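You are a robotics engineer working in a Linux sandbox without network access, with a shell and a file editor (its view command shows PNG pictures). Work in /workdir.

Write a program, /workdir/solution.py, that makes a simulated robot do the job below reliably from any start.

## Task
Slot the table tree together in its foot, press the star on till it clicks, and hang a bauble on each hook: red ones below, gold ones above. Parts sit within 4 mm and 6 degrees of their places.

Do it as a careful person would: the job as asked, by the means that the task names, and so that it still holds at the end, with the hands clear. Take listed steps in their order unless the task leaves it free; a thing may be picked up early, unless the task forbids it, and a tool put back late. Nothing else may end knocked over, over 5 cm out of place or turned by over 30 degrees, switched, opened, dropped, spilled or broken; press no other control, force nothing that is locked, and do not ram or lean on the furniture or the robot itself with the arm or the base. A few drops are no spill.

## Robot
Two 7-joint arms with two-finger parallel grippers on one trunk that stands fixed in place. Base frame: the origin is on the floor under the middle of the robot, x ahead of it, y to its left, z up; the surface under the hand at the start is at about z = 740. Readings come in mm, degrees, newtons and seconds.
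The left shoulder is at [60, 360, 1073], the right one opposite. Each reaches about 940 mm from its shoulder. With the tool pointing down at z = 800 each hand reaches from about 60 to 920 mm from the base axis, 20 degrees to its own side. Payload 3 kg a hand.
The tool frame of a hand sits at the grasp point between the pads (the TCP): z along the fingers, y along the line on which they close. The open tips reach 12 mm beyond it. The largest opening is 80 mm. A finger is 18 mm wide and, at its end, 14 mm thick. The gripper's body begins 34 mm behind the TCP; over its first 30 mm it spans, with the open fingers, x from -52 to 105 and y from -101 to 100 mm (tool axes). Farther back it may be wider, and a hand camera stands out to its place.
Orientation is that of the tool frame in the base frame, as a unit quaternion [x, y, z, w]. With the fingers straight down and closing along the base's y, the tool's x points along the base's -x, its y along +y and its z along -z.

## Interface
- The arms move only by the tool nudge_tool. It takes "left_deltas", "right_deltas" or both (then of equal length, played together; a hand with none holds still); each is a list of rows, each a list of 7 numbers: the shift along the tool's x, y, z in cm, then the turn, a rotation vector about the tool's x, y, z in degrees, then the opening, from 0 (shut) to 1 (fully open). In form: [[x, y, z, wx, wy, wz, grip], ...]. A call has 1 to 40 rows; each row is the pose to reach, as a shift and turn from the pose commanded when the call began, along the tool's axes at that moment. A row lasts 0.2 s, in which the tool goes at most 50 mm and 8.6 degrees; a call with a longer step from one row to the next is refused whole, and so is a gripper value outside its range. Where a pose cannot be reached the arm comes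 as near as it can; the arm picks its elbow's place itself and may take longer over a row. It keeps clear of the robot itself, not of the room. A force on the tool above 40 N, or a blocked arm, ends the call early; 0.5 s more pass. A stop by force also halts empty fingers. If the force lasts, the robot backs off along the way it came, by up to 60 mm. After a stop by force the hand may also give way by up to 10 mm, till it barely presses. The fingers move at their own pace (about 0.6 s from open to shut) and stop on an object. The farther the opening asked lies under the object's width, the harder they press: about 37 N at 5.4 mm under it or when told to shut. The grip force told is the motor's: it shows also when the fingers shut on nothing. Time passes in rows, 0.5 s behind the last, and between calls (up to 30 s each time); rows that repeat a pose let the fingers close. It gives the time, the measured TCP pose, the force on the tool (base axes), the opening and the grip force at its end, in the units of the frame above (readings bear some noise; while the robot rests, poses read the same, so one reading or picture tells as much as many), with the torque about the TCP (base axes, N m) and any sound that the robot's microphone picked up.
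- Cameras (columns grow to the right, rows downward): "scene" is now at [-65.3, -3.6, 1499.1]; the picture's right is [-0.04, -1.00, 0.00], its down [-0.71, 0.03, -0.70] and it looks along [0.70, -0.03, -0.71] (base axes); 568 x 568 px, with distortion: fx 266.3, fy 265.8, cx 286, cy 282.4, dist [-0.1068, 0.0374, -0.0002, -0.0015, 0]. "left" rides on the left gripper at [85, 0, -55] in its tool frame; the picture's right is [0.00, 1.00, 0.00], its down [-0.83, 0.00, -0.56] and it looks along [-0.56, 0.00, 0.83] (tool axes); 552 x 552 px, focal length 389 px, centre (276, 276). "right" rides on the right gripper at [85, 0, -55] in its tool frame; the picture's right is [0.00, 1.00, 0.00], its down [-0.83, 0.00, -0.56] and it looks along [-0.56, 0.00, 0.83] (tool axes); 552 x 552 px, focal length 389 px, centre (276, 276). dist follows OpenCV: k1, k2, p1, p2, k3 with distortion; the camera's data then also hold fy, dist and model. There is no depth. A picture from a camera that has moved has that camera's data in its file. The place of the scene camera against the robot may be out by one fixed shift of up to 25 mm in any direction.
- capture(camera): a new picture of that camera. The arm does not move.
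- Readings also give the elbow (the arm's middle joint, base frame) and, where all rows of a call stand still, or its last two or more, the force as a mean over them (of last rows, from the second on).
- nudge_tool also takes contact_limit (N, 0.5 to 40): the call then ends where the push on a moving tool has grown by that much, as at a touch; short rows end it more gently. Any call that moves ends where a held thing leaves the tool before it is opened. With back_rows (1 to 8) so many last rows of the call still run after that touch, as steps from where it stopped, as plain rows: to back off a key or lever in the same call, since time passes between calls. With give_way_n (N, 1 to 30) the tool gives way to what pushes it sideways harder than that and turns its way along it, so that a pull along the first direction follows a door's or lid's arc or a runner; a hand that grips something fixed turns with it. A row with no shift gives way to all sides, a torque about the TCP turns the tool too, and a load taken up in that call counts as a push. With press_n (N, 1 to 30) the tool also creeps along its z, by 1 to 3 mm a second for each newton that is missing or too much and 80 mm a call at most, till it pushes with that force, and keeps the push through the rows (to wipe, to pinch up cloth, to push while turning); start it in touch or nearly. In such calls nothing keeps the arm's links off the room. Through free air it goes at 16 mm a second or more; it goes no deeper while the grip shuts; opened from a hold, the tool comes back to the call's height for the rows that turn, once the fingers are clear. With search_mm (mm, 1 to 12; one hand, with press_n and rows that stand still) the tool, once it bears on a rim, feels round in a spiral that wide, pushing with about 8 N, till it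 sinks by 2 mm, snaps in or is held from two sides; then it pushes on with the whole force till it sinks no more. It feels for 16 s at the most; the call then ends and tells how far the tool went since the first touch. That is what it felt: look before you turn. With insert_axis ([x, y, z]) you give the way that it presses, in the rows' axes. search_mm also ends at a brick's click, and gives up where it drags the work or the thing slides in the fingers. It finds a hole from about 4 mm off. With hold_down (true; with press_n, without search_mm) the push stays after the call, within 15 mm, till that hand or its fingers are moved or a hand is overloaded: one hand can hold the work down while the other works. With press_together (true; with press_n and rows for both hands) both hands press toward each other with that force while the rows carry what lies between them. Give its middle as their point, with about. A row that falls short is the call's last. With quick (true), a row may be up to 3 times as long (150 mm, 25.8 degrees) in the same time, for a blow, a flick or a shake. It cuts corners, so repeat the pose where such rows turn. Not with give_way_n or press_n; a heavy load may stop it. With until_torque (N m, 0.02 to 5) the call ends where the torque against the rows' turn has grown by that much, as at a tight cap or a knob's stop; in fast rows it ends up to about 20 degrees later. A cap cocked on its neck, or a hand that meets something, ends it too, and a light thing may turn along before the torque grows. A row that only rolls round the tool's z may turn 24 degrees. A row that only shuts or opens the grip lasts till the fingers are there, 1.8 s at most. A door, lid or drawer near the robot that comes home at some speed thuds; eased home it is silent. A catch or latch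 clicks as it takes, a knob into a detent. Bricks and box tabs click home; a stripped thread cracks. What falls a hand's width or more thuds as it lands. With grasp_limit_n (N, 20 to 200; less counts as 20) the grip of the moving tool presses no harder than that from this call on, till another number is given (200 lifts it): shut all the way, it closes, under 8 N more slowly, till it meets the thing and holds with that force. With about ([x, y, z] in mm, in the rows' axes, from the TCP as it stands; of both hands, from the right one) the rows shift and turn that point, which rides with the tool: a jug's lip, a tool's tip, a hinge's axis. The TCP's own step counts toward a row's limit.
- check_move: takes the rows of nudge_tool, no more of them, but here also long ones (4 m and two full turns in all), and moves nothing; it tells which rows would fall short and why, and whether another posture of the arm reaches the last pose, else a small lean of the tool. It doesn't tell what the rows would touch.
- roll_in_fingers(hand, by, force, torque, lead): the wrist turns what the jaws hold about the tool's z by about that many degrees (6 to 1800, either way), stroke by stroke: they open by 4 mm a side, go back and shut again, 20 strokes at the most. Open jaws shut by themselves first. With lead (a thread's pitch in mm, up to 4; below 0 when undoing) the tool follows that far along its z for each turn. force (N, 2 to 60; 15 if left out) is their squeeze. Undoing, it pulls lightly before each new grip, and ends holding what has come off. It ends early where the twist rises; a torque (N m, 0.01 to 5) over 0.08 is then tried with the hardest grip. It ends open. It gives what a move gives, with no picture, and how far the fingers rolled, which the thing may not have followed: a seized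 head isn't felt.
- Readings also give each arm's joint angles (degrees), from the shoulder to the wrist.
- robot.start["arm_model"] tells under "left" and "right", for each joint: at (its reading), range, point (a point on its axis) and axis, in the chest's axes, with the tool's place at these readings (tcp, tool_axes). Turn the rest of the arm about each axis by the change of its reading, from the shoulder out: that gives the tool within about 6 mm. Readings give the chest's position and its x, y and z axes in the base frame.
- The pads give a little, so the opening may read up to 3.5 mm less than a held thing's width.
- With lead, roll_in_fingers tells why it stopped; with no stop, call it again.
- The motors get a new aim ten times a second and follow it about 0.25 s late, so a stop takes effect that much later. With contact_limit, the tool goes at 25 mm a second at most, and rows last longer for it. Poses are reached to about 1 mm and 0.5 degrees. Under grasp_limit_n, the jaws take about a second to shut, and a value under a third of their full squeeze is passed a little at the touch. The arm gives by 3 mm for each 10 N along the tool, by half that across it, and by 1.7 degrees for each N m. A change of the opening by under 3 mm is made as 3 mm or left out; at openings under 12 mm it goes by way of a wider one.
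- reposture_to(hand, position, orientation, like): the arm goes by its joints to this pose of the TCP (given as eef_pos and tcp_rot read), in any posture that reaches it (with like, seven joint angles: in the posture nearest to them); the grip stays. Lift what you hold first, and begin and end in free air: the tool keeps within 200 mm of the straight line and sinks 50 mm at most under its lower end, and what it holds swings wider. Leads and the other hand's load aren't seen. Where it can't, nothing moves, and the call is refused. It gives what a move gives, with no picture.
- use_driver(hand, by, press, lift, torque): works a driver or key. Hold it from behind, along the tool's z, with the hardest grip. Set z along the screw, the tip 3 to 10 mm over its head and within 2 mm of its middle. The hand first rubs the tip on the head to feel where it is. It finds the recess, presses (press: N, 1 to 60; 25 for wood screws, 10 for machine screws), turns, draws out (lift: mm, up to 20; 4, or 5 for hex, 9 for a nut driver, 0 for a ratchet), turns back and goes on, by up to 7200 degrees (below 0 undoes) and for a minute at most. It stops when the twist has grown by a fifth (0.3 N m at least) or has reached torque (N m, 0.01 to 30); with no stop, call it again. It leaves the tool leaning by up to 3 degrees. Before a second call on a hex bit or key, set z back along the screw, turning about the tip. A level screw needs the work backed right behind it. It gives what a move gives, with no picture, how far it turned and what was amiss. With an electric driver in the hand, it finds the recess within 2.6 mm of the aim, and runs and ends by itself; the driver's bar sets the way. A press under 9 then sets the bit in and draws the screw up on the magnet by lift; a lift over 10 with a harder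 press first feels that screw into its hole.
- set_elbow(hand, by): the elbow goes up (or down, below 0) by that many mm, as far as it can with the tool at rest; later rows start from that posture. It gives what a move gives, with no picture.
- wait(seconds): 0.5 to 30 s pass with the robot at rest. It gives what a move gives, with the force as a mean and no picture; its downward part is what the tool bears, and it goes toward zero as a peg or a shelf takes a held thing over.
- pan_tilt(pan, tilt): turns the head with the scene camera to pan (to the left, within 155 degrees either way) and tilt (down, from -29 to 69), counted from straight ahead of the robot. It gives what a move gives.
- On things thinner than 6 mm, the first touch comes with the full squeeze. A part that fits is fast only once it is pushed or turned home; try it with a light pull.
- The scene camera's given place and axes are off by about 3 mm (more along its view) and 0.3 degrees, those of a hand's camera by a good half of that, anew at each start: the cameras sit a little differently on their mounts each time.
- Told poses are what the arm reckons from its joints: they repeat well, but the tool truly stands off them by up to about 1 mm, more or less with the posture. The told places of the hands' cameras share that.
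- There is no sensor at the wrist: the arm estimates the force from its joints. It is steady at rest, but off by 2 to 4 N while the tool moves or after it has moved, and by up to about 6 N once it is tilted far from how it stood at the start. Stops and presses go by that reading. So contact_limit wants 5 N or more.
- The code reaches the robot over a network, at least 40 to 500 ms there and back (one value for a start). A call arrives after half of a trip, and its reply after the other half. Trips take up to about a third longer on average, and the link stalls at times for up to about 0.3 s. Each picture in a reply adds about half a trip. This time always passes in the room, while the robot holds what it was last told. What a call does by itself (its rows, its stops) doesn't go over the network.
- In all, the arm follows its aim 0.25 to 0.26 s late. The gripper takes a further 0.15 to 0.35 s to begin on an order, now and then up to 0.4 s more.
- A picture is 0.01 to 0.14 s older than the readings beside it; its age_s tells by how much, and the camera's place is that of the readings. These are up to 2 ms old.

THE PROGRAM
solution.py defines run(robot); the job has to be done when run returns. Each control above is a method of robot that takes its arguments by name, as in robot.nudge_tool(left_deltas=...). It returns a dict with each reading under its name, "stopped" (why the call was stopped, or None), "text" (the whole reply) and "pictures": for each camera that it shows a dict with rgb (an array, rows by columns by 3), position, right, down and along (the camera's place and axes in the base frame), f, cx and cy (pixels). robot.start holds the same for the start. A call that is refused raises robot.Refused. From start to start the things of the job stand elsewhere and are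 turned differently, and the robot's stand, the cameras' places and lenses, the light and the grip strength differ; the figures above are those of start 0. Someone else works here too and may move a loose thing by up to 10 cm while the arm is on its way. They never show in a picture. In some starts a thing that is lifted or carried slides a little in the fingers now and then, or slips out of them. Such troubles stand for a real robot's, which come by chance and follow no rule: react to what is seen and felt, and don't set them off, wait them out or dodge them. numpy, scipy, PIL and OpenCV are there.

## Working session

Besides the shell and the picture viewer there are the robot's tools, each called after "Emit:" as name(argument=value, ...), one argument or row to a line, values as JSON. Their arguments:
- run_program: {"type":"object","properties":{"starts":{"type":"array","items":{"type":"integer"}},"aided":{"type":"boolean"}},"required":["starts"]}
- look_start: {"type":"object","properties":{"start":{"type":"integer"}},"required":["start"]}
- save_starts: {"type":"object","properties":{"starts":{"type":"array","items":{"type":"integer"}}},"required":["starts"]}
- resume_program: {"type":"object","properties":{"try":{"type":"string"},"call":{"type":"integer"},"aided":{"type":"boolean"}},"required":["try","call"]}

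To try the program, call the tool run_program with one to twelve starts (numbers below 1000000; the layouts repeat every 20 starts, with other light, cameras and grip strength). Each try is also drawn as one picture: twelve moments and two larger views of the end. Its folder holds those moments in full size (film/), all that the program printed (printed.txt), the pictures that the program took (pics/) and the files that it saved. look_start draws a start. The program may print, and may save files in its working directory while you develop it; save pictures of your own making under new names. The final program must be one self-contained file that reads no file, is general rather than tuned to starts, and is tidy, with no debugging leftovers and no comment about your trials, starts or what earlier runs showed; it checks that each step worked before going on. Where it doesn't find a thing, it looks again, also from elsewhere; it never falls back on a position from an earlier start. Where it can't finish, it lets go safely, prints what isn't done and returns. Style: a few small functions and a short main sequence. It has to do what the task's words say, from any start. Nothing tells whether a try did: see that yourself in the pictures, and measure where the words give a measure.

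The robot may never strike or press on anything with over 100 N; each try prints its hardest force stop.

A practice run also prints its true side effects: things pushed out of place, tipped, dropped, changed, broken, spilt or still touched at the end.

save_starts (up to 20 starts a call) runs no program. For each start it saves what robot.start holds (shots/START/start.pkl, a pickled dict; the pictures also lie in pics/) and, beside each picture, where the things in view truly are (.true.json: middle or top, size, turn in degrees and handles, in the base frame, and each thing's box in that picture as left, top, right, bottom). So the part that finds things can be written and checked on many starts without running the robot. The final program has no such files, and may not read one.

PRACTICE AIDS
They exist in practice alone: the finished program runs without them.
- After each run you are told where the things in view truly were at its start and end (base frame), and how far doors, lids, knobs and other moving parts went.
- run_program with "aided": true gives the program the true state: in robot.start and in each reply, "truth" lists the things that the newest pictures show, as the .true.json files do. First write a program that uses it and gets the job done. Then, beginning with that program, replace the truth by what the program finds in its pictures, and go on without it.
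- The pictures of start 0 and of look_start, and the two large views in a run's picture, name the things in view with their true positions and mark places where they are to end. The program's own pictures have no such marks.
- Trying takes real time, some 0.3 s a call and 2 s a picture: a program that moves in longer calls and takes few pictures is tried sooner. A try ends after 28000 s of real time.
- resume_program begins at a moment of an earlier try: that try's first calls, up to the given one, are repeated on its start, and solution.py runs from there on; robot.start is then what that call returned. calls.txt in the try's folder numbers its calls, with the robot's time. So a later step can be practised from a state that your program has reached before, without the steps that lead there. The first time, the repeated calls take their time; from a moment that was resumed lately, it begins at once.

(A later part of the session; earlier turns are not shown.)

Emit:
run_program(
  starts=[3010,3011,3012,3013,3014,3015,3016,3017,3018,3019],
)

```text
start 3010: the program ran to its end; ended at 901 s after 516 calls; force stops 0; side effects: none; picture: runs/115_start3010/film.png
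truly, at the start (base frame, mm): tree foot middle [728.0, -25.0, 750.0], turned -120.0 degrees; four-hook tree half middle [843.0, 180.0, 844.0], turned -138.0 degrees; two-hook tree half middle [806.0, 254.0, 850.0], turned -138.0 degrees; hanging bauble middle [451.0, -23.0, 776.0], turned -142.0 degrees; hanging bauble middle [440.0, -107.0, 776.0], turned -142.0 degrees; hanging bauble middle [403.0, -59.0, 776.0], turned -142.0 degrees; hanging bauble middle [488.0, -70.0, 776.0], turned -142.0 degrees; hanging bauble middle [356.0, -96.0, 776.0], turned -142.0 degrees; hanging bauble middle [392.0, -143.0, 776.0], turned -142.0 degrees; tree star middle [477.0, -154.0, 785.0], turned 128.0 degrees; bauble board middle [440.0, -107.0, 751.0], turned -142.0 degrees; tree board middle [829.0, 220.0, 748.0], turned -138.0 degrees
truly, at the end (base frame, mm): tree foot middle [729.0, -26.0, 750.0], turned -120.0 degrees; four-hook tree half middle [730.0, -26.0, 846.0], turned -121.0 degrees; two-hook tree half middle [720.0, -21.0, 852.0], turned 150.0 degrees; hanging bauble middle [691.0, -91.0, 795.0], turned -121.0 degrees; hanging bauble middle [664.0, 12.0, 795.0], turned 150.0 degrees; hanging bauble middle [675.0, 5.0, 855.0], turned 150.0 degrees; hanging bauble middle [697.0, -80.0, 855.0], turned -121.0 degrees; hanging bauble middle [768.0, 38.0, 795.0], turned 59.0 degrees; hanging bauble middle [761.0, 26.0, 855.0], turned 59.0 degrees; tree star middle [730.0, -26.0, 975.0], turned 76.0 degrees; bauble board middle [440.0, -106.0, 751.0], turned -142.0 degrees
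The tree is done.

start 3011: the program ran to its end; ended at 1062 s after 581 calls; force stops 0; side effects: none; picture: runs/115_start3011/film.png
truly, at the start (base frame, mm): tree foot middle [728.0, -5.0, 750.0], turned -158.0 degrees; four-hook tree half middle [944.0, 93.0, 844.0], turned -105.0 degrees; two-hook tree half middle [872.0, 134.0, 850.0], turned -105.0 degrees; hanging bauble middle [528.0, -88.0, 776.0], turned -134.0 degrees; hanging bauble middle [530.0, -173.0, 776.0], turned -134.0 degrees; hanging bauble middle [487.0, -132.0, 776.0], turned -134.0 degrees; hanging bauble middle [572.0, -130.0, 776.0], turned -134.0 degrees; hanging bauble middle [445.0, -175.0, 776.0], turned -134.0 degrees; hanging bauble middle [489.0, -216.0, 776.0], turned -134.0 degrees; tree star middle [574.0, -214.0, 785.0], turned 136.0 degrees; bauble board middle [530.0, -173.0, 751.0], turned -134.0 degrees
truly, at the end (base frame, mm): tree foot middle [728.0, -4.0, 750.0], turned -157.0 degrees; four-hook tree half middle [728.0, -4.0, 846.0], turned -156.0 degrees; two-hook tree half middle [724.0, 6.0, 852.0], turned 112.0 degrees; hanging bauble middle [658.0, -35.0, 796.0], turned -157.0 degrees; hanging bauble middle [699.0, 67.0, 795.0], turned 112.0 degrees; hanging bauble middle [705.0, 54.0, 855.0], turned 112.0 degrees; hanging bauble middle [672.0, -28.0, 855.0], turned -154.0 degrees; hanging bauble middle [797.0, 26.0, 795.0], turned 24.0 degrees; hanging bauble middle [786.0, 22.0, 855.0], turned 24.0 degrees; tree star middle [728.0, -4.0, 975.0], turned 78.0 degrees; bauble board middle [531.0, -173.0, 751.0], turned -134.0 degrees
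The tree is done.

start 3012: the program ran to its end; ended at 771 s after 527 calls; force stops 0; side effects: none; picture: runs/115_start3012/film.png
truly, at the start (base frame, mm): tree foot middle [701.0, -38.0, 750.0], turned -162.0 degrees; four-hook tree half middle [861.0, 140.0, 844.0], turned -111.0 degrees; two-hook tree half middle [794.0, 189.0, 850.0], turned -111.0 degrees; hanging bauble middle [474.0, 2.0, 776.0], turned -134.0 degrees; hanging bauble middle [475.0, -83.0, 776.0], turned -134.0 degrees; hanging bauble middle [432.0, -41.0, 776.0], turned -134.0 degrees; hanging bauble middle [517.0, -40.0, 776.0], turned -134.0 degrees; hanging bauble middle [390.0, -84.0, 776.0], turned -134.0 degrees; hanging bauble middle [433.0, -126.0, 776.0], turned -134.0 degrees; tree star middle [518.0, -125.0, 785.0], turned 136.0 degrees; bauble board middle [475.0, -83.0, 751.0], turned -134.0 degrees; tree board middle [829.0, 169.0, 748.0], turned -111.0 degrees
truly, at the end (base frame, mm): tree foot middle [704.0, -40.0, 750.0], turned -163.0 degrees; four-hook tree half middle [704.0, -40.0, 846.0], turned -163.0 degrees; two-hook tree half middle [701.0, -29.0, 852.0], turned 106.0 degrees; hanging bauble middle [632.0, -62.0, 795.0], turned -162.0 degrees; hanging bauble middle [682.0, 34.0, 795.0], turned 106.0 degrees; hanging bauble middle [687.0, 20.0, 855.0], turned 106.0 degrees; hanging bauble middle [645.0, -58.0, 855.0], turned -163.0 degrees; hanging bauble middle [775.0, -18.0, 795.0], turned 17.0 degrees; hanging bauble middle [763.0, -21.0, 855.0], turned 17.0 degrees; tree star middle [704.0, -39.0, 975.0], turned 74.0 degrees; bauble board middle [475.0, -83.0, 751.0], turned -134.0 degrees
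The tree is done.

start 3013: the program ran to its end; ended at 939 s after 523 calls; force stops 0; side effects: none; picture: runs/115_start3013/film.png
truly, at the start (base frame, mm): tree foot middle [679.0, -4.0, 750.0], turned -113.0 degrees; four-hook tree half middle [840.0, 127.0, 844.0], turned -161.0 degrees; two-hook tree half middle [834.0, 210.0, 850.0], turned -161.0 degrees; hanging bauble middle [484.0, -48.0, 776.0], turned -115.0 degrees; hanging bauble middle [512.0, -127.0, 776.0], turned -115.0 degrees; hanging bauble middle [458.0, -102.0, 776.0], turned -115.0 degrees; hanging bauble middle [538.0, -73.0, 776.0], turned -115.0 degrees; hanging bauble middle [432.0, -156.0, 776.0], turned -115.0 degrees; hanging bauble middle [487.0, -182.0, 776.0], turned -115.0 degrees; tree star middle [567.0, -153.0, 785.0], turned 155.0 degrees; bauble board middle [512.0, -127.0, 751.0], turned -115.0 degrees; tree board middle [842.0, 170.0, 748.0], turned -161.0 degrees
truly, at the end (base frame, mm): tree foot middle [680.0, -7.0, 750.0], turned -115.0 degrees; four-hook tree half middle [680.0, -7.0, 846.0], turned -116.0 degrees; two-hook tree half middle [670.0, -2.0, 852.0], turned 156.0 degrees; hanging bauble middle [647.0, -76.0, 795.0], turned -116.0 degrees; hanging bauble middle [609.0, 26.0, 795.0], turned 156.0 degrees; hanging bauble middle [622.0, 20.0, 855.0], turned 156.0 degrees; hanging bauble middle [653.0, -62.0, 855.0], turned -116.0 degrees; hanging bauble middle [713.0, 62.0, 795.0], turned 64.0 degrees; hanging bauble middle [708.0, 50.0, 855.0], turned 64.0 degrees; tree star middle [680.0, -7.0, 975.0], turned 79.0 degrees; bauble board middle [512.0, -127.0, 751.0], turned -115.0 degrees
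The tree is done.

start 3014: the program ran to its end; ended at 858 s after 580 calls; force stops 0; side effects: none; picture: runs/115_start3014/film.png
truly, at the start (base frame, mm): tree foot middle [723.0, -13.0, 750.0], turned -137.0 degrees; four-hook tree half middle [851.0, 168.0, 844.0], turned -100.0 degrees; two-hook tree half middle [776.0, 202.0, 850.0], turned -100.0 degrees; hanging bauble middle [553.0, -22.0, 776.0], turned -145.0 degrees; hanging bauble middle [538.0, -106.0, 776.0], turned -145.0 degrees; hanging bauble middle [504.0, -57.0, 776.0], turned -145.0 degrees; hanging bauble middle [587.0, -71.0, 776.0], turned -145.0 degrees; hanging bauble middle [455.0, -92.0, 776.0], turned -145.0 degrees; hanging bauble middle [489.0, -141.0, 776.0], turned -145.0 degrees; tree star middle [573.0, -155.0, 785.0], turned 125.0 degrees; bauble board middle [538.0, -106.0, 751.0], turned -145.0 degrees
truly, at the end (base frame, mm): tree foot middle [720.0, -7.0, 750.0], turned -135.0 degrees; four-hook tree half middle [720.0, -7.0, 846.0], turned -135.0 degrees; two-hook tree half middle [713.0, 0.0, 852.0], turned 135.0 degrees; hanging bauble middle [666.0, -62.0, 795.0], turned -135.0 degrees; hanging bauble middle [667.0, 46.0, 795.0], turned 135.0 degrees; hanging bauble middle [676.0, 37.0, 855.0], turned 135.0 degrees; hanging bauble middle [676.0, -51.0, 855.0], turned -136.0 degrees; hanging bauble middle [774.0, 46.0, 795.0], turned 45.0 degrees; hanging bauble middle [764.0, 36.0, 855.0], turned 46.0 degrees; tree star middle [720.0, -7.0, 975.0], turned 79.0 degrees; bauble board middle [538.0, -106.0, 751.0], turned -145.0 degrees
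The tree is done.

start 3015: the program ran to its end; ended at 999 s after 532 calls; force stops 0; side effects: none; picture: runs/115_start3015/film.png
truly, at the start (base frame, mm): tree foot middle [741.0, 5.0, 750.0], turned -133.0 degrees; four-hook tree half middle [865.0, 196.0, 844.0], turned -105.0 degrees; two-hook tree half middle [793.0, 238.0, 850.0], turned -105.0 degrees; hanging bauble middle [565.0, -89.0, 776.0], turned -172.0 degrees; hanging bauble middle [514.0, -157.0, 776.0], turned -172.0 degrees; hanging bauble middle [506.0, -98.0, 776.0], turned -172.0 degrees; hanging bauble middle [574.0, -148.0, 776.0], turned -172.0 degrees; hanging bauble middle [446.0, -107.0, 776.0], turned -172.0 degrees; hanging bauble middle [455.0, -166.0, 776.0], turned -172.0 degrees; tree star middle [523.0, -217.0, 785.0], turned 98.0 degrees; bauble board middle [514.0, -157.0, 751.0], turned -172.0 degrees; tree board middle [831.0, 222.0, 748.0], turned -105.0 degrees
truly, at the end (base frame, mm): tree foot middle [737.0, 5.0, 750.0], turned -147.0 degrees; four-hook tree half middle [737.0, 5.0, 846.0], turned -147.0 degrees; two-hook tree half middle [731.0, 14.0, 852.0], turned 122.0 degrees; hanging bauble middle [673.0, -37.0, 795.0], turned -147.0 degrees; hanging bauble middle [696.0, 70.0, 795.0], turned 122.0 degrees; hanging bauble middle [703.0, 58.0, 855.0], turned 122.0 degrees; hanging bauble middle [684.0, -30.0, 855.0], turned -150.0 degrees; hanging bauble middle [801.0, 46.0, 795.0], turned 33.0 degrees; hanging bauble middle [789.0, 38.0, 855.0], turned 33.0 degrees; tree star middle [737.0, 5.0, 975.0], turned 63.0 degrees; bauble board middle [514.0, -157.0, 751.0], turned -172.0 degrees
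The tree is done.

start 3016: the program ran to its end; ended at 1122 s after 668 calls; force stops 0; side effects: none; picture: runs/115_start3016/film.png
truly, at the start (base frame, mm): tree foot middle [673.0, 7.0, 750.0], turned -137.0 degrees; four-hook tree half middle [903.0, 86.0, 844.0], turned -115.0 degrees; two-hook tree half middle [840.0, 140.0, 850.0], turned -115.0 degrees; hanging bauble middle [584.0, -61.0, 776.0], turned -149.0 degrees; hanging bauble middle [563.0, -143.0, 776.0], turned -149.0 degrees; hanging bauble middle [532.0, -92.0, 776.0], turned -149.0 degrees; hanging bauble middle [615.0, -113.0, 776.0], turned -149.0 degrees; hanging bauble middle [481.0, -123.0, 776.0], turned -149.0 degrees; hanging bauble middle [512.0, -174.0, 776.0], turned -149.0 degrees; tree star middle [594.0, -195.0, 785.0], turned 121.0 degrees; bauble board middle [563.0, -143.0, 751.0], turned -149.0 degrees
truly, at the end (base frame, mm): tree foot middle [673.0, 4.0, 750.0], turned -139.0 degrees; four-hook tree half middle [673.0, 4.0, 846.0], turned -139.0 degrees; two-hook tree half middle [666.0, 12.0, 852.0], turned 130.0 degrees; hanging bauble middle [617.0, -45.0, 795.0], turned -138.0 degrees; hanging bauble middle [624.0, 61.0, 795.0], turned 130.0 degrees; hanging bauble middle [633.0, 51.0, 855.0], turned 130.0 degrees; hanging bauble middle [627.0, -36.0, 855.0], turned -135.0 degrees; hanging bauble middle [730.0, 53.0, 795.0], turned 41.0 degrees; hanging bauble middle [721.0, 45.0, 855.0], turned 41.0 degrees; tree star middle [673.0, 4.0, 975.0], turned 78.0 degrees; bauble board middle [563.0, -142.0, 751.0], turned -149.0 degrees
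hang_bauble: the part has slipped from the right hand
hang_bauble: the part has slipped from the right hand
The tree is done.

start 3017: the program ran to its end; ended at 789 s after 516 calls; force stops 0; side effects: none; picture: runs/115_start3017/film.png
truly, at the start (base frame, mm): tree foot middle [719.0, -28.0, 750.0], turned -116.0 degrees; four-hook tree half middle [836.0, 115.0, 844.0], turned -135.0 degrees; two-hook tree half middle [794.0, 187.0, 850.0], turned -135.0 degrees; hanging bauble middle [564.0, -138.0, 776.0], turned -149.0 degrees; hanging bauble middle [544.0, -221.0, 776.0], turned -149.0 degrees; hanging bauble middle [513.0, -169.0, 776.0], turned -149.0 degrees; hanging bauble middle [595.0, -190.0, 776.0], turned -149.0 degrees; hanging bauble middle [461.0, -200.0, 776.0], turned -149.0 degrees; hanging bauble middle [492.0, -252.0, 776.0], turned -149.0 degrees; tree star middle [575.0, -272.0, 785.0], turned 121.0 degrees; bauble board middle [544.0, -221.0, 751.0], turned -149.0 degrees; tree board middle [819.0, 155.0, 748.0], turned -135.0 degrees
truly, at the end (base frame, mm): tree foot middle [723.0, -25.0, 750.0], turned -118.0 degrees; four-hook tree half middle [722.0, -25.0, 846.0], turned -118.0 degrees; two-hook tree half middle [713.0, -20.0, 852.0], turned 153.0 degrees; hanging bauble middle [687.0, -91.0, 795.0], turned -118.0 degrees; hanging bauble middle [654.0, 8.0, 795.0], turned 153.0 degrees; hanging bauble middle [667.0, 3.0, 855.0], turned 153.0 degrees; hanging bauble middle [693.0, -80.0, 855.0], turned -118.0 degrees; hanging bauble middle [758.0, 40.0, 795.0], turned 62.0 degrees; hanging bauble middle [751.0, 28.0, 855.0], turned 62.0 degrees; tree star middle [722.0, -25.0, 975.0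], turned 76.0 degrees; bauble board middle [543.0, -219.0, 751.0], turned -149.0 degrees
The tree is done.

start 3018: the program ran to its end; ended at 1002 s after 576 calls; force stops 0; side effects: none; picture: runs/115_start3018/film.png
truly, at the start (base frame, mm): tree foot middle [677.0, 27.0, 750.0], turned -146.0 degrees; four-hook tree half middle [910.0, 84.0, 844.0], turned -115.0 degrees; two-hook tree half middle [846.0, 137.0, 850.0], turned -115.0 degrees; hanging bauble middle [516.0, -98.0, 776.0], turned -145.0 degrees; hanging bauble middle [502.0, -182.0, 776.0], turned -145.0 degrees; hanging bauble middle [467.0, -133.0, 776.0], turned -145.0 degrees; hanging bauble middle [551.0, -147.0, 776.0], turned -145.0 degrees; hanging bauble middle [418.0, -168.0, 776.0], turned -145.0 degrees; hanging bauble middle [453.0, -217.0, 776.0], turned -145.0 degrees; tree star middle [537.0, -231.0, 785.0], turned 125.0 degrees; bauble board middle [502.0, -182.0, 751.0], turned -145.0 degrees
truly, at the end (base frame, mm): tree foot middle [675.0, 27.0, 750.0], turned -146.0 degrees; four-hook tree half middle [675.0, 27.0, 846.0], turned -146.0 degrees; two-hook tree half middle [669.0, 36.0, 852.0], turned 125.0 degrees; hanging bauble middle [612.0, -15.0, 795.0], turned -146.0 degrees; hanging bauble middle [633.0, 88.0, 795.0], turned 125.0 degrees; hanging bauble middle [640.0, 77.0, 855.0], turned 125.0 degrees; hanging bauble middle [623.0, -8.0, 855.0], turned -147.0 degrees; hanging bauble middle [738.0, 70.0, 795.0], turned 34.0 degrees; hanging bauble middle [726.0, 62.0, 855.0], turned 34.0 degrees; tree star middle [675.0, 27.0, 975.0], turned 82.0 degrees; bauble board middle [502.0, -182.0, 751.0], turned -145.0 degrees
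The tree is done.

start 3019: the program ran to its end; ended at 796 s after 490 calls; force stops 0; side effects: none; picture: runs/115_start3019/film.png
truly, at the start (base frame, mm): tree foot middle [731.0, 2.0, 750.0], turned -169.0 degrees; four-hook tree half middle [848.0, 162.0, 844.0], turned -125.0 degrees; two-hook tree half middle [794.0, 225.0, 850.0], turned -125.0 degrees; hanging bauble middle [545.0, -33.0, 776.0], turned -133.0 degrees; hanging bauble middle [548.0, -118.0, 776.0], turned -133.0 degrees; hanging bauble middle [504.0, -77.0, 776.0], turned -133.0 degrees; hanging bauble middle [589.0, -74.0, 776.0], turned -133.0 degrees; hanging bauble middle [463.0, -120.0, 776.0], turned -133.0 degrees; hanging bauble middle [507.0, -161.0, 776.0], turned -133.0 degrees; tree star middle [592.0, -159.0, 785.0], turned 137.0 degrees; bauble board middle [548.0, -118.0, 751.0], turned -133.0 degrees; tree board middle [824.0, 198.0, 748.0], turned -125.0 degrees
truly, at the end (base frame, mm): tree foot middle [724.0, 4.0, 750.0], turned -171.0 degrees; four-hook tree half middle [724.0, 3.0, 846.0], turned -171.0 degrees; two-hook tree half middle [722.0, 14.0, 852.0], turned 99.0 degrees; hanging bauble middle [650.0, -9.0, 795.0], turned -171.0 degrees; hanging bauble middle [713.0, 77.0, 795.0], turned 99.0 degrees; hanging bauble middle [715.0, 63.0, 855.0], turned 99.0 degrees; hanging bauble middle [661.0, -7.0, 855.0], turned -174.0 degrees; hanging bauble middle [801.0, 16.0, 795.0], turned 9.0 degrees; hanging bauble middle [787.0, 14.0, 855.0], turned 9.0 degrees; tree star middle [724.0, 3.0, 975.0], turned 77.0 degrees; bauble board middle [547.0, -117.0, 751.0], turned -133.0 degrees
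The tree is done.
```

View /workdir/runs/114_start3002/film.png

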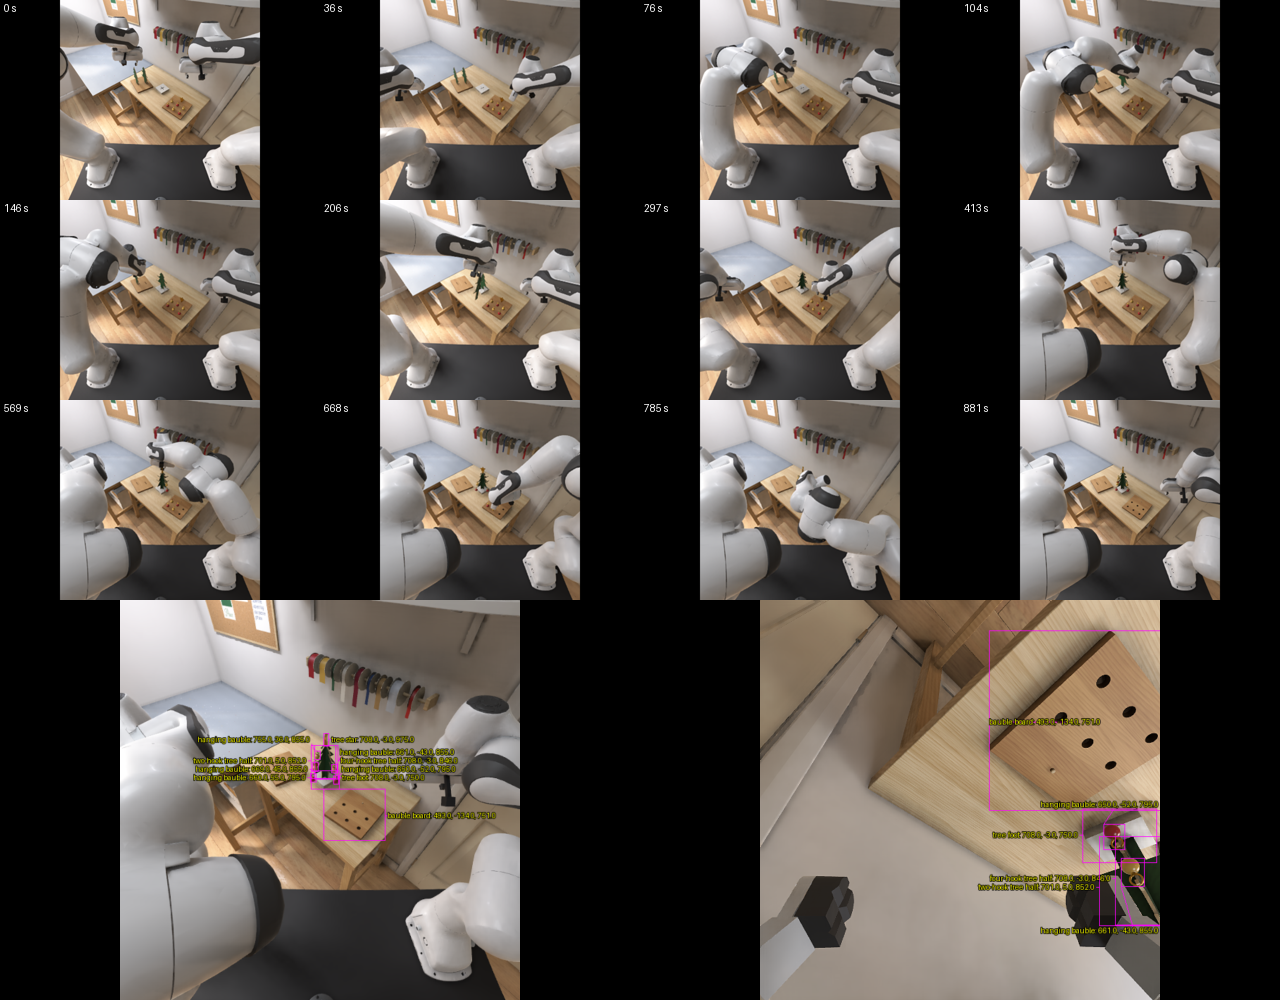

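View /workdir/runs/115_start3016/film.png

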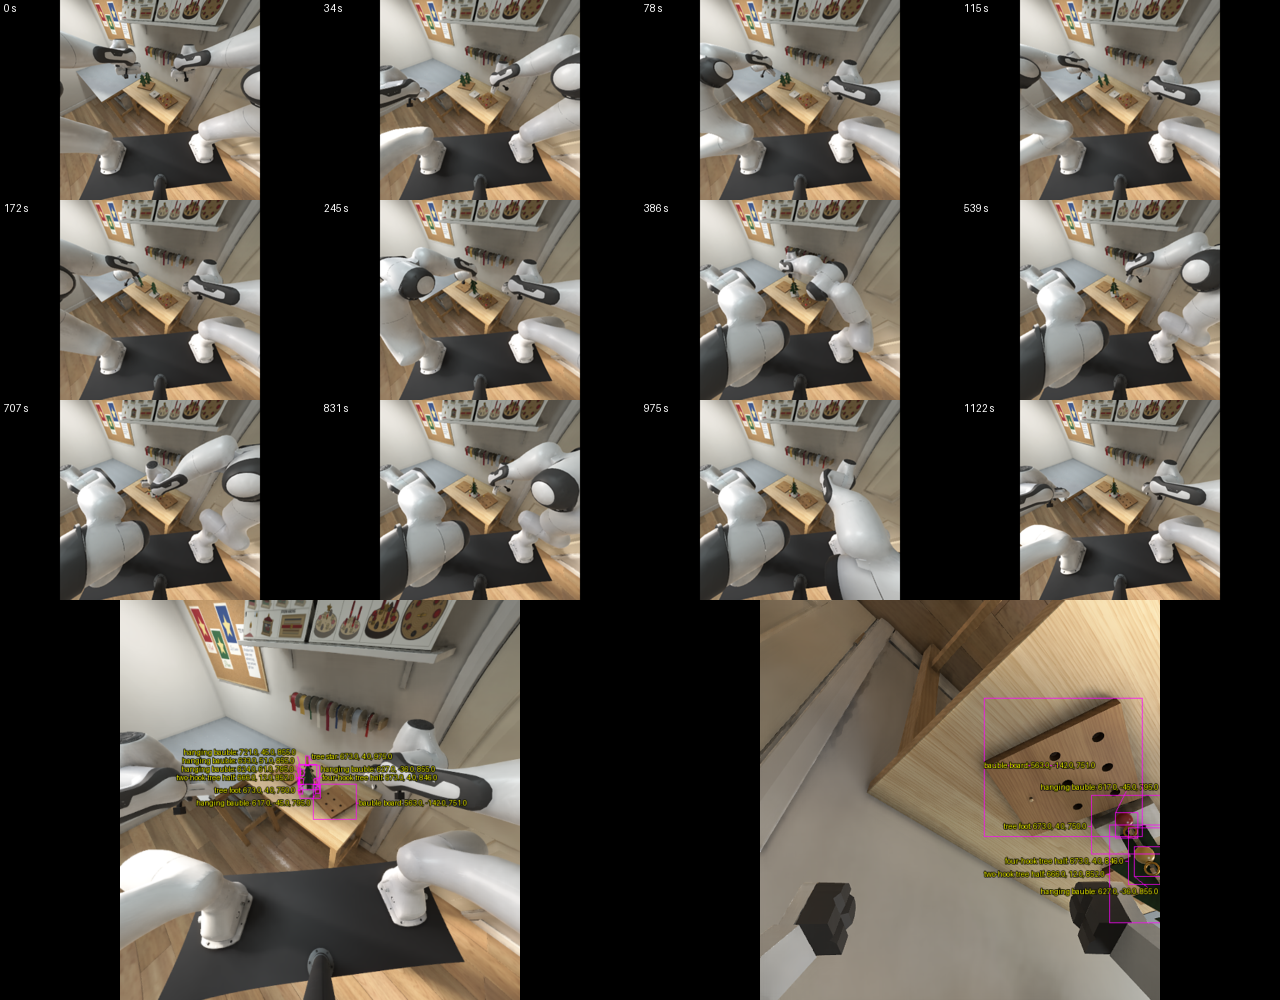

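```bash
cd /workdir && cmp solution.py final_candidate4.py && for d in runs/11[45]_*; do echo -n "${d##*start}:$(grep -ci click $d/calls.txt)/$(grep -ci thud $d/calls.txt) "; done; echo; ls runs/115_start3016; tail -3 runs/115_start3016/calls.txt | cut -c1-200; cat src/f_star.py; grep -n "#" solution.py | cut -c1-130; grep -n "print(" solution.py
```

```text
3000:0/0 3001:0/0 3002:0/0 3003:0/0 3004:0/0 3005:0/0 3006:0/0 3007:0/0 3008:0/0 3009:0/0 3010:0/0 3011:0/0 3012:0/0 3013:0/0 3014:0/0 3015:0/0 3016:0/0 3017:0/0 3018:0/0 3019:0/0 
calls.txt
film
film.png
pics
printed.txt
solution.py
666 1118.3 s capture
667 1118.8 s check_move
668 1122.3 s nudge_tool
# ---------------------------------------------------------------- pressing the star on

STAR_GRASP = tool(36 * Z, 0, 20)
STAR_MIDDLE, STAR_WIDTH, STAR_HOVER = 34 * Z, 45.6, 42


def star_toward_hand(arm, relief, star):
    """The star's pose with the edge toward the hand from which the hand gets at its faces, if there is one."""
    T = star @ pose(turn=180 * round(wrap(45 - yaw_of(star)) / 180) * Z)
    return next((T for T in (T, T @ pose(turn=180 * Z)) if arm.fits(relief, T @ STAR_GRASP, 32)), None)


def star_plans(job, relief, star):
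    """Ways to stand a lying star on the open table, or else to lay it there with its tip toward the robot."""
    spots = [upright(place_of(job.foot) + far * heading(way) + (TABLE_Z + 1 - FOOT_Z) * Z, 180)
             for way in (135, 148, 165, 180) for far in (145, 165)]
    spots = [T for T in spots if relief.below(carry(T, 1.5 * DISC)) > 0]
    standing = [T @ pose(turn=yaw * Z) for T in spots for yaw in range(0, 360, 30)]
    standing = [T for T in standing if all(star_toward_hand(job.right, relief, shifted(T, 8 * heading(way))) is not None
                                           for way in (45, 165, 285))]
    lying = [T @ pose(6 * Z, 90 * Z) @ pose(turn=93 * X) @ pose(-STAR_MIDDLE, face * Z)
             for T in spots for face in (0, 180)]
    for grasp in sorted(edge_grasps(relief, star, 43, STAR_WIDTH), key=lambda grasp: grasp[2, 0] > 0):
        yield grasp, STAR_WIDTH + 16, standing
    for points in (0, 2, -2, 1, -1):
        turn = pose(STAR_MIDDLE, 72 * points * Y) @ pose(-STAR_MIDDLE)
        for grasp in edge_grasps(relief, star @ turn, 43, STAR_WIDTH):
            yield turn @ grasp, STAR_WIDTH + 16, lying


def take_star(job):
    """Lifts the star by its faces, standing it up first if it has fallen over. Gives its goal on the tree's top."""
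    arm = job.right
    star = seat = job.board @ pose(STAR_SEAT)
    for _ in range(6):
        job.tree = find_tree(arm, job.tree)
        top = upright(carry(job.tree[TWO], TREE_TOP * Z), arm.facing(job.foot) - 40)
        star = find_star(arm, [star, shifted(top, 3 * Z)])
        if apart(star, seat)[0] > 10:
            job.loose = spot_baubles(two_views(arm, place_of(job.board), 320))
        relief = job.relief(star @ pose(STAR_MIDDLE))
        ready = star_toward_hand(arm, relief, star)
        if ready is not None:
            arm.take(ready, STAR_MODEL, STAR_GRASP, 32, 8)
            arm.lift()
            return top
        star = stand_up(job, relief, star, STAR_MODEL, STAR_WIDTH, lambda _: star_plans(job, relief, star))
    raise Trouble('the star does not stay standing')


def sight_peg(view, tree, star):
    """Where the tree's top lies from the star's socket in this view: true across the view, rough along it."""
    across = np.cross(Z, place_of(star) - place_of(view.pose))
    half = max(tree, key=lambda half: abs(across @ tree[half][:3, 0]))
    covers = [(other, T) for other, T in tree.items() if other is not half] + [(STAR, star)]
    seen, share, _ = fit([view], model(half), tree[half], (3, 3, 3, 0, 0, 0), 6, covers, FOOT_Z + 130)
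    socket, socket_share, _ = fit([view], model(SOCKET), star, (3, 3, 3, 0, 0, 0), 5)
    require(share > 0.55 and socket_share > 0.4, 'the star is not over the peg')
    return carry(seen, TREE_TOP * Z) - place_of(socket)


def line_up_star(job, top):
    """Sights the held star over the peg with both cameras. Gives the way from its socket to the tree's top."""
    right, left = job.right, job.left
    for hover in (STAR_HOVER, 20, 20, 20, 20):
        held = right.held
        right.move(shifted(top, (hover + 4) * Z) @ inverse(held), shifted(top, hover * Z) @ inverse(held), stay=1)
        own = right.look(at_load=True)
        side = left.look_at(place_of(top) + 20 * Z, 270, yaw_of(top) - 65, 15) if hover > 20 else left.look()
        star, share, _ = fit([side], STAR_MODEL, right.pose @ held, (4, 3, 4, 0, 5, 0), 8)
        if share < 0.4:
            note_slip(right, side)
            continue
        tilt = turn_of(inverse(right.pose @ held) @ star)[1]
        rays = [place_of(top) - place_of(view.pose) for view in (own, side)]
        a, b = (unit(np.cross(Z, ray)) for ray in rays)
        c = unit(np.cross(rays[1], b))
        own_way, side_way = sight_peg(own, job.tree, star), sight_peg(side, job.tree, star)
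        way = np.linalg.solve([a, b, c], [a @ own_way, b @ side_way, c @ side_way])
        if hover == 20 and np.hypot(*way[:2]) < 1.2 and abs(tilt) < 2:
            return way
        star = right.pose @ held @ pose(turn=tilt * (abs(tilt) > 1.5) * Y)
        right.held = inverse(right.pose) @ shifted(star, place_of(top) - way - place_of(star))
    raise Trouble('the star does not line up with the peg')


def press_star(job):
    """Sets the star on the peg, grips it anew if it has slid in the fingers, and presses it till it clicks."""
    arm = job.right
    top = take_star(job)
    arm.travel(shifted(top, (STAR_HOVER + 4) * Z) @ inverse(arm.held), then=[top @ inverse(arm.held)])
    arm.heard = ''
    for miss in (0 * X, 0 * X, X, -X, Y, -Y):
        way = line_up_star(job, top)
        seat = shifted(arm.pose, way + 1.3 * miss)
        arm.push(shifted(seat, 16 * Z), shifted(seat, -2 * Z), step=1.5, contact_limit=6)
        if arm.pose[2, 3] - seat[2, 3] < 7:
            break
    else:
        raise Trouble('the star does not find the peg')
    if apart(inverse(arm.held), STAR_GRASP)[0] > 8:
        star, arm.held = arm.pose @ arm.held, None
        arm.jaws(32)
        arm.shut_on(star, STAR_MODEL, STAR_GRASP, 8)
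    down = (-arm.pose[2, :3]).tolist()
    for force in (15, 23, 30, 35):
        if 'snap' not in arm.heard:
            arm.push(arm.pose, stay=8, press_n=force, insert_axis=down)
    arm.push(arm.pose, stay=8, press_n=2, insert_axis=down)
    require('snap' in arm.heard, 'the star does not click')
    job.star = inverse(job.tree[TWO]) @ top
    arm.let_go(32)
    job.left.park()


17:# ---------------------------------------------------------------- geometry
121:# ---------------------------------------------------------------- the parts
195:# A half's frame lies under the middle of its trunk, with x toward its hooks.
207:# The rack's frame lies under its middle, level with the floor of its slots.
212:# The foot's frame lies in the middle of its cross, level with the floor of its slots.
219:# The star's frame lies under its socket; a bauble's lies in its ball, with x along its ring's axis.
229:# The board's frame lies in the middle of its top.
235:# A model is a list of shapes, each with its pose in the thing's frame.
263:# ---------------------------------------------------------------- vision
526:# ---------------------------------------------------------------- the arms
533:# The way to the wall behind the table, and how far the hand may go that way at each height, past reels and a shelf.
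536:# The wrist's middle joint sits behind the TCP and beside the tool's axis. Up to its limit it may be on any side.
547:# The gripper's body, its back, its camera, the box across from that, and the wrist; then a finger of the shut hand.
846:# ---------------------------------------------------------------- finding things
1041:# ---------------------------------------------------------------- standing up what has fallen
1112:# ---------------------------------------------------------------- slotting the halves together
1404:# ---------------------------------------------------------------- pressing the star on
1519:# ---------------------------------------------------------------- hanging the baubles
1771:# ---------------------------------------------------------------- the job
1879:            print(f'{step.__name__}: {trouble}')
1909:    print(f'Not done: {", ".join(left)}.' if left else 'The tree is done.')
```

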